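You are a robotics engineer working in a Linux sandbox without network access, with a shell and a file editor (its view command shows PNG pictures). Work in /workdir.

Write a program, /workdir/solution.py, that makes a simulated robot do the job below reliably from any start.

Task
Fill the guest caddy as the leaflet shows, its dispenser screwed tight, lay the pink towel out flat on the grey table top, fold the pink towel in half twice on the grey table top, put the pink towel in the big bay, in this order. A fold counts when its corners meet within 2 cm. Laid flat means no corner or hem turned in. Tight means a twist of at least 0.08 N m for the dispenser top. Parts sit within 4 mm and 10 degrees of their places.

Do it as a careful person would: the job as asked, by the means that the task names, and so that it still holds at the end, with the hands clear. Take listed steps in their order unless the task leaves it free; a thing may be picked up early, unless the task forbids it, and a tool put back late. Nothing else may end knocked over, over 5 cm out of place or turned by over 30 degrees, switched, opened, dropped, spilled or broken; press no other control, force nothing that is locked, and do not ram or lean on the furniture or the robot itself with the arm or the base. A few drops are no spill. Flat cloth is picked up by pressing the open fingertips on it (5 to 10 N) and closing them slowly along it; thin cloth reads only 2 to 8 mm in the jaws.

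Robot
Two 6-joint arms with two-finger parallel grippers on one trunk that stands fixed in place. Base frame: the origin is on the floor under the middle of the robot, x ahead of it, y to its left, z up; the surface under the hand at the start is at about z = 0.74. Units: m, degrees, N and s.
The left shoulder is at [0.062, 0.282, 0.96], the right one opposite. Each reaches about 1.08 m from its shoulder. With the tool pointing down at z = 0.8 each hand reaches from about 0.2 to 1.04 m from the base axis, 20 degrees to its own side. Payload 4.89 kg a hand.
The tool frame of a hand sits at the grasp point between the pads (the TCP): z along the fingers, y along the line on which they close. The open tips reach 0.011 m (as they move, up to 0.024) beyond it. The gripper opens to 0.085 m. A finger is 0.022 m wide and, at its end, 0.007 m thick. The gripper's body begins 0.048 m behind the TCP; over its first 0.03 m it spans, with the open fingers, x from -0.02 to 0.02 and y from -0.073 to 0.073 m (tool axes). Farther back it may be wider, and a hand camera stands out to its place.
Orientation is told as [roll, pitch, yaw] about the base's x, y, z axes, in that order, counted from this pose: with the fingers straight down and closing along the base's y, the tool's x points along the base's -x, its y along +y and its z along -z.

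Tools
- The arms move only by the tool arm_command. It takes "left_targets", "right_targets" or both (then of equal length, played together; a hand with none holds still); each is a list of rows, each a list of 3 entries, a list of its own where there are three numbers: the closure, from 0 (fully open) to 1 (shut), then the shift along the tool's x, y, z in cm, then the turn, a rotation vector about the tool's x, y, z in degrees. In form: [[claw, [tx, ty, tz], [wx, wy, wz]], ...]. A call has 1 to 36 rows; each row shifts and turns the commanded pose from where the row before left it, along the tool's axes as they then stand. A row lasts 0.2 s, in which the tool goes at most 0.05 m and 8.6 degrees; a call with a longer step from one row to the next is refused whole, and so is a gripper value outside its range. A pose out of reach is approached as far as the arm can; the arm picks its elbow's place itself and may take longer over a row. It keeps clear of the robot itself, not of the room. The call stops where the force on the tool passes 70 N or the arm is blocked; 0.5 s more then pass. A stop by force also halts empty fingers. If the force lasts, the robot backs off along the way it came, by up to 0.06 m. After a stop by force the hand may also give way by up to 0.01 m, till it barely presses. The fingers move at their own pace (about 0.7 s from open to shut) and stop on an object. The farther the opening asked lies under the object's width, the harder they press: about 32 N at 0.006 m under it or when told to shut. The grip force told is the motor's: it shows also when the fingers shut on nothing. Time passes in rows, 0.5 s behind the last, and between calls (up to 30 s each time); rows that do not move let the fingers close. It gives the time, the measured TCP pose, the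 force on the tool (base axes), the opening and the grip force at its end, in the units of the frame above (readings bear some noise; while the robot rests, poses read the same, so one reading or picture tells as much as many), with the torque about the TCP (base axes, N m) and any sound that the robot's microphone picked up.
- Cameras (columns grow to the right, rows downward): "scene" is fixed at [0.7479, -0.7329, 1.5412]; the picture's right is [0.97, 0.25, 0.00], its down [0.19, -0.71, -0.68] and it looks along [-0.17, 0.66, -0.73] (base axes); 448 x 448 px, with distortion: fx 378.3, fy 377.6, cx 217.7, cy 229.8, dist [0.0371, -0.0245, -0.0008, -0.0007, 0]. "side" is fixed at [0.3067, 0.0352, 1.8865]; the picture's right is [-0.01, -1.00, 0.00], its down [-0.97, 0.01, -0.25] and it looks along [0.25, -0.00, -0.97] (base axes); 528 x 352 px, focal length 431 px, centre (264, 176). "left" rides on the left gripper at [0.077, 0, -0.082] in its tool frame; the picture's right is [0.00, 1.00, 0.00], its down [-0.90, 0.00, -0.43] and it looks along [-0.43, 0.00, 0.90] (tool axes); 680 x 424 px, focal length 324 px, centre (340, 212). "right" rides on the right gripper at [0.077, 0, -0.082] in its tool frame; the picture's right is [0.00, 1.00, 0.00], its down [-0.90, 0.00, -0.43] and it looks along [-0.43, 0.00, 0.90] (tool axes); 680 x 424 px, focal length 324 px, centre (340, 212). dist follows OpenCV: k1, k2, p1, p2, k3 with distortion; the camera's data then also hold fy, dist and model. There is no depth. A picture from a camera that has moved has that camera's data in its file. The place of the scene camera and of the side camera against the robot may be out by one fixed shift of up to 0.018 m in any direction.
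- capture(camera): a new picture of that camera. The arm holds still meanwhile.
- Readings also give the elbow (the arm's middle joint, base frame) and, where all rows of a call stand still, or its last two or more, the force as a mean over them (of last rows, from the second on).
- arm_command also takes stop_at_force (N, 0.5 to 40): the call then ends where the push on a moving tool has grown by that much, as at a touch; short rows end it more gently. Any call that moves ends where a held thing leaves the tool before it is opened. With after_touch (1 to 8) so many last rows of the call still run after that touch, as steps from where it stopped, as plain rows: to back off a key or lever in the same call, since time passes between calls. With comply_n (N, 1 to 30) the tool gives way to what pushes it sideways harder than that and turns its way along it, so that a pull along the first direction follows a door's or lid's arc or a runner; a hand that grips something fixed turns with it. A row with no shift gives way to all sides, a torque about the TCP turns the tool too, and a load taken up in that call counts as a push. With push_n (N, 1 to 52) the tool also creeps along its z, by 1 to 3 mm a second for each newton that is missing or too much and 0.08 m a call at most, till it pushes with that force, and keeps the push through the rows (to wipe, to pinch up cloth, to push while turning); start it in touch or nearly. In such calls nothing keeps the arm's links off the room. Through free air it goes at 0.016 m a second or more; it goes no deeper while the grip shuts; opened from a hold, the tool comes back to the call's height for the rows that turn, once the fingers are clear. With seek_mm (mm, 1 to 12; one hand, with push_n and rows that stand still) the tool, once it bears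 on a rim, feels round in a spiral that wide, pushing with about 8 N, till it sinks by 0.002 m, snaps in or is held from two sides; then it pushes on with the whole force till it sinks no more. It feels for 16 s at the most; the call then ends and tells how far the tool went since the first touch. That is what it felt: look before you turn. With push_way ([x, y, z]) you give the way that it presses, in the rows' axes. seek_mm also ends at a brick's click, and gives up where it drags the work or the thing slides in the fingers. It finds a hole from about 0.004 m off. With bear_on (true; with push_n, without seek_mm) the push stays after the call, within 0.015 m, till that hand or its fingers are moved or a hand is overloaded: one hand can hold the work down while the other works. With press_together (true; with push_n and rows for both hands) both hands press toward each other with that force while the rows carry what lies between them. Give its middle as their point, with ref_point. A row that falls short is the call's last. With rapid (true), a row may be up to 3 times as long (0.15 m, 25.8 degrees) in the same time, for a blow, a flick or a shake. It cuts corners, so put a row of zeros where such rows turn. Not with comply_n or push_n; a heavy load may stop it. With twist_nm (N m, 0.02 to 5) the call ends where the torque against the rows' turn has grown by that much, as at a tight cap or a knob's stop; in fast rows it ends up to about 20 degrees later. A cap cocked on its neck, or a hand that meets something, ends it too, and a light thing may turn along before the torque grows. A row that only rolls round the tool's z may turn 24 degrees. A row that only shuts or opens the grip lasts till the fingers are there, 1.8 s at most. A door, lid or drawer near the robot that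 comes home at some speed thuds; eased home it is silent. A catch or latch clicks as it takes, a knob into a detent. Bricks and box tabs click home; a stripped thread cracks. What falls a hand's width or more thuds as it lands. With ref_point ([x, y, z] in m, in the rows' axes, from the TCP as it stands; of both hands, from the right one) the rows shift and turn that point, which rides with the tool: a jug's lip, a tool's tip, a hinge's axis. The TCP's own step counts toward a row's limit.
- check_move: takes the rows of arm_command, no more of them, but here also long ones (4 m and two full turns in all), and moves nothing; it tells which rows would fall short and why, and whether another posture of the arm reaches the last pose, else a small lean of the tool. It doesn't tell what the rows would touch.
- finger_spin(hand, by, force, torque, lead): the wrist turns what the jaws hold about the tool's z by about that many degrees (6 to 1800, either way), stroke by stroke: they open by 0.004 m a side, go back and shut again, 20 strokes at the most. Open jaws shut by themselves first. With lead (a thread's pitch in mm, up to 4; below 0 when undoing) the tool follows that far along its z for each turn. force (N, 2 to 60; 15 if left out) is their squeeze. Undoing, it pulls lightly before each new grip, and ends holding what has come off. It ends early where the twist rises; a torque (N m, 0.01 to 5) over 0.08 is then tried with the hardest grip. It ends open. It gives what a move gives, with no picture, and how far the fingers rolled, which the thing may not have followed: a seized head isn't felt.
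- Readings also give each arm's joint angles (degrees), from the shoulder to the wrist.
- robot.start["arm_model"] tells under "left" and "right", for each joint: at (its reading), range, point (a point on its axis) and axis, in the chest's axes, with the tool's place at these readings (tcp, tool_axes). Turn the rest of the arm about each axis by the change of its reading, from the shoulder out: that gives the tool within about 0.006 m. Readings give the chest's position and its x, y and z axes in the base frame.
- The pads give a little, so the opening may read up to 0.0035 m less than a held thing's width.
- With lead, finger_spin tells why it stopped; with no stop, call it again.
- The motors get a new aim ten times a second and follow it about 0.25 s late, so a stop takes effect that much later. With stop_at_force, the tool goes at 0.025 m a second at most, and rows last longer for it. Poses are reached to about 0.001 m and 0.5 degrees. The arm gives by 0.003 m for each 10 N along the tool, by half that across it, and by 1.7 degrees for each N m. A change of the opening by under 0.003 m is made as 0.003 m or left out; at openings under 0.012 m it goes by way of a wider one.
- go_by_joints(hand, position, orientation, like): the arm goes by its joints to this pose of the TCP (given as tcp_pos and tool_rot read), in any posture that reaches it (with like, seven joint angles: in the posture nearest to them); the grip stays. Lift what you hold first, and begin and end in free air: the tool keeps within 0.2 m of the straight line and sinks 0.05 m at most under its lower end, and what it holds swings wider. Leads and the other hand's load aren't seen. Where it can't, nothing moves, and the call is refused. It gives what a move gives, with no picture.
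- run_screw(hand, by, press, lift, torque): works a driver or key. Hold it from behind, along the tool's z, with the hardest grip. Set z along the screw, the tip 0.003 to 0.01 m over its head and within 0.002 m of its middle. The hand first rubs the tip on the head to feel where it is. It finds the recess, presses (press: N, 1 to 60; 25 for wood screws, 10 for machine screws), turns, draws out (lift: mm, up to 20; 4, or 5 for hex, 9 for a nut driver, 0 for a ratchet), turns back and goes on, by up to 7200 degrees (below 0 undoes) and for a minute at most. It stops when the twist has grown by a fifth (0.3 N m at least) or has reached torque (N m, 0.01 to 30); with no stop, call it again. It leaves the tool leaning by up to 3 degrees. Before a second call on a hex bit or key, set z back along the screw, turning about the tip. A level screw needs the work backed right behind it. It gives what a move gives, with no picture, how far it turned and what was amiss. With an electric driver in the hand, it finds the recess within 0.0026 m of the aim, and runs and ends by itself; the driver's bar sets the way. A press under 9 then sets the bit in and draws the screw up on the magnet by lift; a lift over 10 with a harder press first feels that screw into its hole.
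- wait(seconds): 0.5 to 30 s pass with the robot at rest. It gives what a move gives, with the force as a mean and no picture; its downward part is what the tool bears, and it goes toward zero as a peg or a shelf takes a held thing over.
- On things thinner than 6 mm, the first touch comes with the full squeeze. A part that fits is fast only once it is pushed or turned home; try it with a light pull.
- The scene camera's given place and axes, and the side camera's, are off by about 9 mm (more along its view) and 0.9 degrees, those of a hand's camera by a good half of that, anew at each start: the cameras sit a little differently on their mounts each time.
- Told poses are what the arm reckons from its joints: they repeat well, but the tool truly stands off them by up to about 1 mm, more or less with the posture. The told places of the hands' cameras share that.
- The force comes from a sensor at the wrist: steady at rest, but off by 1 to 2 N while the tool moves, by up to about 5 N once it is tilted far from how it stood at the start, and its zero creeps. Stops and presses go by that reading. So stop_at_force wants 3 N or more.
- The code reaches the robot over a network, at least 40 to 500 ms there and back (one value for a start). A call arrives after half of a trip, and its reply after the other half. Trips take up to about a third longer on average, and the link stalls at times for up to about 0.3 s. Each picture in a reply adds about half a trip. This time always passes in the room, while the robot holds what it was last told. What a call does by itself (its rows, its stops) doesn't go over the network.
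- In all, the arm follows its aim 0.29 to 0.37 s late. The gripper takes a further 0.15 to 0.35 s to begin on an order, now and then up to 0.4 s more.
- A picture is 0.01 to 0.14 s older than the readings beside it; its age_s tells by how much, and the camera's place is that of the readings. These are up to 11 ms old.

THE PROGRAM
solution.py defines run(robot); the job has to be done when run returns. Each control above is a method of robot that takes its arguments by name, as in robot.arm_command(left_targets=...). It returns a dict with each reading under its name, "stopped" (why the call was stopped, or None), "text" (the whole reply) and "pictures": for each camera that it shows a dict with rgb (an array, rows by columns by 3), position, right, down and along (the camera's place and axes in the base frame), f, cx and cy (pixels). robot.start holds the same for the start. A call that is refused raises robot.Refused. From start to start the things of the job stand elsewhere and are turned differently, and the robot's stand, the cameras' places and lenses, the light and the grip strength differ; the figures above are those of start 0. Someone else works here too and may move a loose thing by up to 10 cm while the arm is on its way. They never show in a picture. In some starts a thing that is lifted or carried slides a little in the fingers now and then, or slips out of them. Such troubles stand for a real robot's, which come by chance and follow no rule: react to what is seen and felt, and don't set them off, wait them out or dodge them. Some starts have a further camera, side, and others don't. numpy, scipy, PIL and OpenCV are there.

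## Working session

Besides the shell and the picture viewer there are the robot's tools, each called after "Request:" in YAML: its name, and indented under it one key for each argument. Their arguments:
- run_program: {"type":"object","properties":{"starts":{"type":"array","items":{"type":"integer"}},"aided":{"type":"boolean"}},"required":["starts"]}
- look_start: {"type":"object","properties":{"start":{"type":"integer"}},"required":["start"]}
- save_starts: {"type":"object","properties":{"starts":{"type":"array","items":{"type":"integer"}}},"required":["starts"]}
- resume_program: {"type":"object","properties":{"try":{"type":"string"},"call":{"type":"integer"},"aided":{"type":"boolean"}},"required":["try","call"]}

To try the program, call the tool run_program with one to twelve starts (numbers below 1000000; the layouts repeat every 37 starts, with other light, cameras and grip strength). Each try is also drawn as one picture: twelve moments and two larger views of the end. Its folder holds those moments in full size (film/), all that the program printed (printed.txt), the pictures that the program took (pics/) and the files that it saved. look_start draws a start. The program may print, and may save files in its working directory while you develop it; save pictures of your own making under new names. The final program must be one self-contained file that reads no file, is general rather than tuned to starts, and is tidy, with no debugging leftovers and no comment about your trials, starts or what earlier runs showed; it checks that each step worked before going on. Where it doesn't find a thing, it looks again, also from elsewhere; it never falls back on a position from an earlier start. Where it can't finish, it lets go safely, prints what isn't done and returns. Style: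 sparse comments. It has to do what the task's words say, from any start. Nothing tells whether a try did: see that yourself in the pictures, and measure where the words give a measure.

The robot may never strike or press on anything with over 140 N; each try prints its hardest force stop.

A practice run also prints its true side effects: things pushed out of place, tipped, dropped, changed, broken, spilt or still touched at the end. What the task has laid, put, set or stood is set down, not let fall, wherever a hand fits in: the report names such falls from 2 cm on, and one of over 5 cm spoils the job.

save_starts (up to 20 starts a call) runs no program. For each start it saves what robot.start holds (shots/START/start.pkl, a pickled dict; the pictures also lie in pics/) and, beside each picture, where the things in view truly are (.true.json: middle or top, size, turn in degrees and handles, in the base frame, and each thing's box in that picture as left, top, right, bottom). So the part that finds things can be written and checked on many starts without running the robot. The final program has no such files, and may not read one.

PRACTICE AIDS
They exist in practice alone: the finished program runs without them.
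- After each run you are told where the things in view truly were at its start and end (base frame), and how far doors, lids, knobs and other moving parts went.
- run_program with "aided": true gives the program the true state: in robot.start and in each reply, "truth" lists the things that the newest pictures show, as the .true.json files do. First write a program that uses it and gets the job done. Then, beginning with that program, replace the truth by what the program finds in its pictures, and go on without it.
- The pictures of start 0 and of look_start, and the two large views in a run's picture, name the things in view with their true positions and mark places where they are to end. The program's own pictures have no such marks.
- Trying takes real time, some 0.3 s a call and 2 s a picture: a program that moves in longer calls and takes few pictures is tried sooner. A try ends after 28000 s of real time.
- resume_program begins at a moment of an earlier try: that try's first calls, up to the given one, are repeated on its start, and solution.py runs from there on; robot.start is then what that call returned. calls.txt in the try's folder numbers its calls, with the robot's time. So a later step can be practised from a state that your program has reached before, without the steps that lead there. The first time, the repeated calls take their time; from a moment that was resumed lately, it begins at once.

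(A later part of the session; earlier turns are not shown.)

```bash
cd /workdir; cp old/final_2.py solution.py; python -m py_compile solution.py; grep -c CutOff solution.py; sed -n 1,150p src/g_fill.py
```

```text
0


COLLAR, PAST_SPOUT = 0.0318, 0.076


class Filling(Job):
    """Fitting the parts. The right hand brings each one to the caddy's bay, the left one takes it on from there."""

    def find_parts(self, views):
        for name in ('lid', 'soap', 'jar', 'holder', 'bottle', 'pump'):
            self.search(name, views, self.room.board.p, 0.34)

    def install(self, name):
        self.tried, self.staged, self.turned, doubts = [], False, 0, 0
        for _ in range(12):
            try:
                if doubts > 1:
                    doubts = 0
                    self.find_caddy(self.left)
                hand, views = self.sight(name)
                if not self.is_seated(name, 3 if name == 'pump' else 1):
                    self.advance(hand, name, views)
                elif name != 'pump' or self.screw():
                    pose = self.room.parts[name]
                    self.room.parts[name] = Pose(at(pose.p, self.room.goal(name).p[2]), rz(pose.yaw))
                    return self.say(f'{name}: in place')
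            except SETBACKS as trouble:
                self.say(f'{name}: {trouble}')
                log('FAILED', name, trouble)  #D
                doubts += 1
                self.back_off()
        raise Failed(f'the {name} could not be fitted')

    def is_seated(self, name, slack):
        pose, goal = self.room.parts[name], self.room.goal(name)
        turn = abs(wrap(pose.yaw - goal.yaw, SAME_AFTER[name])) if SAME_AFTER[name] >= 90 else 0
        if norm(pose.p - goal.p) < 0.03: log('seated?', name, (pose.p - goal.p) * 1000, pose.tilt, turn, TRUTH.get(NAMES[name]))  #D
        return (norm((pose.p - goal.p)[:2]) < 0.0035 * slack and pose.tilt < 6 * slack and turn < 8
                and -0.0045 < pose.p[2] - goal.p[2] < (0.003 if name == 'lid' else 0.0045 * slack))

    def hand_for(self, name):
        return self.left if self.room.parts[name].p[1] > self.room.caddy.p[1] - 0.14 else self.right

    def sight(self, name):
        """Look at a part from close by, and farther afield if it is not there; returns the hand for it and its pictures."""
        room, staged = self.room, self.staged
        self.staged = False
        if staged and name != 'pump':
            return self.left, []
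        for k in range(3):
            if name in room.parts:
                hand, spot = self.hand_for(name), room.parts[name](0, 0, MIDDLE[name])
                views = self.views(hand, spot, 0.23, (35, -35) if name == 'pump' and hand is self.right else (0,))
                if views and hand is self.left and not self.track_caddy(hand, views[0]):
                    continue
                loose = (0.003, 0.003, 0.002, 3, 3, 6) if norm(room.parts[name].p - room.goal(name).p) < 0.012 else (0.005, 0.005, 0.003, 4, 4, 6)
                if views and self.refit(name, views, loose):
                    return hand, views
                views += self.views(hand, at(spot, TABLE), 0.38, (40, -40))
                if self.search(name, views, spot, 0.2):
                    if hand is self.hand_for(name):
                        return hand, best_views(views, room.parts[name].p, 2)
                    continue
            for hand, middle in ((self.right, room.board(0.05, 0.05, 0)), (self.left, room.caddy(0.05, -0.05, 0))):
                views = [v for yaw in (70, 0, -70) for v in self.views(hand, middle + (0.1 + 0.03 * k) * heading(yaw + 20 * k), 0.4, (yaw,))]
                if views and self.search(name, views, middle, 0.45):
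                    break
        raise Failed('it is not to be seen')

    def advance(self, hand, name, views):
        """Bring a part one carry nearer to its place."""
        room, pose = self.room, self.room.parts[name]
        stage, home = room.caddy(0, BAY_Y - 0.015, FLOOR), room.goal(name)
        turns, goals = [rz(a) for a in range(0, 360, SAME_AFTER[name])], []
        if hand is self.left and (name == 'pump' or pose.tilt < 30):
            goals += [(Pose(home.p, home.R @ R), 2.5 * (name == 'pump' and k > 0)) for k, R in enumerate(turns)]
        elif name != 'pump':
            goals += [(Pose(stage, room.caddy.R @ R), 0) for R in turns]
        if pose.tilt > 30:
            for spin in (12, 168) if name == 'pump' else range(0, 360, 90):
                R = room.caddy.R @ rot([-103 if name == 'pump' else -90, 0, 0]) @ rz(spin)
                p = room.caddy(np.clip(0.47 - room.caddy.p[0], -0.03, 0.05), BAY_Y, FLOOR) - R[:, 2] * (0 if name == 'pump' else MIDDLE[name])
                lying = Pose(at(p, stage[2] - (SHAPES[name].points @ R[2]).min()), R)
                if hand is self.right or not room.in_bay(name):
                    goals.append((lying, 3))
                elif angle(R[:, 2], pose.R[:, 2]) > 20 or norm(lying.p - pose.p) > 0.025:
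                    goals.append((lying, 10))
        grasp = self.pick(hand, name, goals, views)
        final = norm(grasp.goal.p - home.p) < 0.02
        self.put(hand, name, grasp, final)
        self.staged = not final

    def pick(self, hand, name, goals, views):
        room, shape = self.room, SHAPES[name]
        for _ in range(3):
            grasp = plan_grasp(room, hand, self.rest(self.other(hand)).p, name, goals, self.tried)
            if not grasp:
                if norm(room.parts[name].p - room.goal(name).p) > 0.03:
                    del room.parts[name]
                raise Failed('no way to take it')
            start = room.parts[name] @ grasp.hold
            log('plan', name, hand.side, grasp.cost, 'w', grasp.width, grasp.opening, 'yaw', round(yaw_of(start.R)), 'lean', round(angle(start.R[:, 2], -UP)), 'goal tilt', round(grasp.goal.tilt))  #D
            back = tip_reach(grasp.opening) - grasp.hold.inverse()(shape.points)[:, 2].min() + 0.025
            self.tried.append(grasp)
            self.move(hand, start + -min(back, 0.09) * start.R[:, 2], claw_for(grasp.opening))
            self.tried.pop()
            views = views[-2:] + [self.look(hand)]
            if not self.refit(name, views, share=0.55 if name == 'pump' else 0.7):
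                raise Failed('it is no longer there')
            if norm((room.parts[name] @ grasp.hold).p - start.p) < 0.006:
                break
        start = room.parts[name] @ grasp.hold
        z = start.R[:, 2]
        self.body.go(hand, (start.p - z * ((start.p - hand.p) @ z), start.R), step=0.01)
        self.body.go(hand, (start.p,), step=0.005, stop_at_force=6)
        show(self.body, 'down', hand, start.p)  #D
        if (start.p - hand.p) @ z > 0.005:
            self.tried.append(grasp)
            raise Failed('the fingers did not get down to it')
        self.body.go(hand, (None, None, 1.0))
        show(self.body, 'shut', hand)  #D
        if abs(hand.gap - grasp.width) > 0.005:
            self.tried.append(grasp)
            self.body.go(hand, (None, None, claw_for(grasp.opening)))
            raise Failed('the grip missed')
        grip = hand.pose.inverse() @ room.parts[name]
        hand.held = (name, grip + (0, (grasp.hold.inverse().p - grip.p)[1], 0))
        self.origin, self.width = hand.pose, grasp.width
        return grasp

    def feel_grip(self, hand):
        name, grip = hand.held
        if hand.gap < min(0.004, self.width / 2):
            pose, hand.held = hand.pose @ grip, None
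            self.room.parts[name] = Pose(at(pose.p, min(pose.p[2], TABLE + 0.02)), pose.R)
            raise Failed('it slipped from the fingers')
        if abs(hand.gap - self.width) > 0.007:
            raise Failed('it has shifted in the fingers')

    def bring(self, hand, pose):
        """Carry what is held to a pose, feeling whether it stays in the jaws."""
        self.feel_grip(hand)
        try:
            self.move(hand, pose)
        except Failed:
            self.feel_grip(hand)
            self.move(hand, pose)
        self.feel_grip(hand)

    def lower(self, hand, end, aside=0):
```

```bash
cd /workdir; sed -n 150,330p src/g_fill.py; grep -n "towel\|soap\|pump" runs/040_start2037/printed.txt | head -20; grep -v "^ *File\|^    " runs/040_start2021/printed.txt | head -6
```

```text
    def lower(self, hand, end, aside=0):
        """Go down toward a pose, at first aside of it, till what is held touches; returns how far above it the hand is then."""
        top = hand.p[2] - end.p[2]
        heights = np.r_[np.arange(top, 0.008, -0.0048), np.arange(min(top, 0.006), -0.005, -0.002)]
        self.body.go(hand, *[(end.p + h * UP + aside * ramp(h, 0.015, 0.05), end.R) for h in heights], stop_at_force=4)
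        show(self.body, 'lower', hand, end.p)  #D
        return hand.p[2] - end.p[2]

    def seat(self, hand, name, end):
        """Lower a part into its place, feeling about if it lands on a rim; returns whether it went in."""
        high, across = self.lower(hand, end), unit(at(hand.R[:, 1], 0))
        if name == 'pump':
            for turn in (90, -90, 0, 180):
                if high > 0.05:
                    self.body.go(hand, (hand.p + 0.006 * UP,))
                    high = self.lower(hand, end, 0.005 * rz(turn) @ across)
            if 0.0035 < high < 0.012:
                self.body.go(hand, (None,), push_n=8, seek_mm=3, push_way=(hand.R.T @ -UP).tolist())
                show(self.body, 'seek', hand, end.p)  #D
            return hand.p[2] - end.p[2] < 0.01
        home = 0.0025 if name == 'lid' else 0.004
        for offset in np.vstack([ring(0.0012, n=5), ring(0.0024, n=7)]):
            if home < high < 0.024:
                self.body.go(hand, (hand.p + 0.003 * UP,))
                high = self.lower(hand, end + offset)
        return high <= home

    def let_go(self, hand):
        name, grip = hand.held
        self.room.parts[name], hand.held = hand.pose @ grip, None
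        self.body.go(hand, (None, None, claw_for(max(hand.gap + 0.01, 0.02))), (None,), (hand.p - 0.05 * hand.R[:, 2],), step=0.025)

    def put(self, hand, name, grasp, final):
        room = self.room
        place = (room.goal(name) if final else room.caddy).inverse() @ grasp.goal
        depth = {'pump': 0.068, 'lid': 0.008, 'soap': 0.02}.get(name, 0.01) if final else 0.003

        def end():
            return (room.goal(name) if final else room.caddy) @ place @ hand.held[1].inverse()

        self.body.go(hand, (hand.p + 0.025 * UP,), step=0.02)
        show(self.body, 'lifted', hand)  #D
        for k in range(3):
            self.bring(hand, end() + (depth + 0.025) * UP)
            view = self.look(hand)
            room.parts[name] = fit_held(name, hand.pose @ hand.held[1], view)
            q = room.parts[name]; log('in hand', name, support(SHAPES[name], q, [view]), (hand.pose.inverse()(q(0, 0, MIDDLE[name])) - hand.held[1](0, 0, MIDDLE[name])) * 1000, rotvec(hand.R.T @ q.R @ hand.held[1].R.T).round(1), err(name, q))  #D
            hand.held = (name, hand.pose.inverse() @ room.parts[name])
            if not self.track_caddy(hand, view):
                continue
            if not final or name not in SEATS or self.refit(SEATS[name][0], [view], (0.002, 0.002, 0.0003, 0.3, 0.3, 2), 0.5) or name != 'pump' or k:
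                break
            self.find_caddy(hand)
        else:
            raise Failed('the caddy does not stay in its place')
        if not final:
            self.lower(hand, end())
        elif not self.seat(hand, name, end()):
            self.tried.append(grasp)
            raise Failed('it does not go into its place')
        self.let_go(hand)
        if final and name == 'pump':
            room.parts[name] = Pose(room.goal(name).p, rz(room.parts[name].yaw))

    def back_off(self):
        """Set down what is held where it came from, and draw the hands back."""
        for hand in self.hands:
            if hand.held:
                try:
                    self.body.go(hand, (hand.p + (0.075 if hand.held[0] == 'pump' else 0.03) * UP,), step=0.02)
                    self.move(hand, self.origin + 0.04 * UP)
                    self.lower(hand, self.origin)
                except Failed:
                    self.lower(hand, Pose(at(hand.p, TABLE + 0.03), hand.R))
                self.let_go(hand)
            if hand.p[2] < 0.9:
                self.body.go(hand, (hand.p - 0.05 * hand.R[:, 2],), (at(hand.p - 0.05 * hand.R[:, 2], 0.95),))

    def screw(self):
        """Turn the pump by its collar, gripped square to the spout; returns whether it is tight."""
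        hand, room = self.left, self.room
        grip = at(room.parts['bottle'].p, TABLE + FLOOR + 0.088 + tip_reach(COLLAR))
        spout, wrist, tight = room.parts['pump'].yaw, None, False
        for _ in range(12):
            stroke = 140 + (spout - hand.swing(grip) + 20) % 180
            first = hand.swing(grip) + stroke - 160
            if wrist is None:
                self.move(hand, Pose(grip + 0.05 * UP, tool(first)), claw_for(PAST_SPOUT))
                if self.body.go(hand, (grip,), step=0.005, stop_at_force=6):
                    raise Failed('the fingers met something on the way down')
            else:
                self.body.go(hand, (None, None, claw_for(PAST_SPOUT)))
                self.body.roll(hand, wrist - first, 23)
            self.body.go(hand, (grip,), (None, None, 1.0))
            show(self.body, 'regrip', hand, grip)  #D
            if abs(hand.gap - COLLAR) > 0.004:
                break
            before = hand.q[5]
            stop = self.body.roll(hand, stroke, 10 if self.turned + stroke < 480 else max(5, stroke / 36), push_n=4, twist_nm=0.13)
            done = abs(hand.q[5] - before)
            spout, wrist, self.turned = spout - done, first - done, self.turned + done
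            show(self.body, 'twist', hand, grip); log('   ', self.turned, spout, hand.torque, hand.q[5])  #D
            if stop:
                tight = self.turned > 400
                if not tight:
                    self.body.roll(hand, -min(90, done + 1), 10)
                    spout, self.turned = spout + min(90, done + 1), self.turned + 150
                break
        room.parts['pump'] = Pose(room.parts['pump'].p, rz(spout))
        self.body.go(hand, (None, None, claw_for(0.06)), (None,), (hand.p + 0.06 * UP,), step=0.03)
        if tight:
            self.sight('pump')
        return tight and self.is_seated('pump', 2)
2:   91 s  pump: no way to take it
3:  235 s  pump: in place
7:  409 s  soap: in place
8:  502 s  towel: flat
9:  586 s  towel: folded twice, its corners 25 mm apart
10:  626 s  towel: folded twice, its corners 25 mm apart
11:  668 s  towel: folded twice, its corners 17 mm apart
12:  718 s  towel: in the bay, its corners 19 mm apart
13:  788 s  towel: what is held is no corner
14:  887 s  towel: flat
15:  970 s  towel: folded twice, its corners 29 mm apart
16: 1012 s  towel: folded twice, its corners 28 mm apart
17: 1055 s  towel: folded twice, its corners 22 mm apart
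   78 s  bottle: in place
  199 s  pump: in place
  241 s  jar: in place
  281 s  lid: in place
  332 s  holder: in place
  376 s  soap: in place
```

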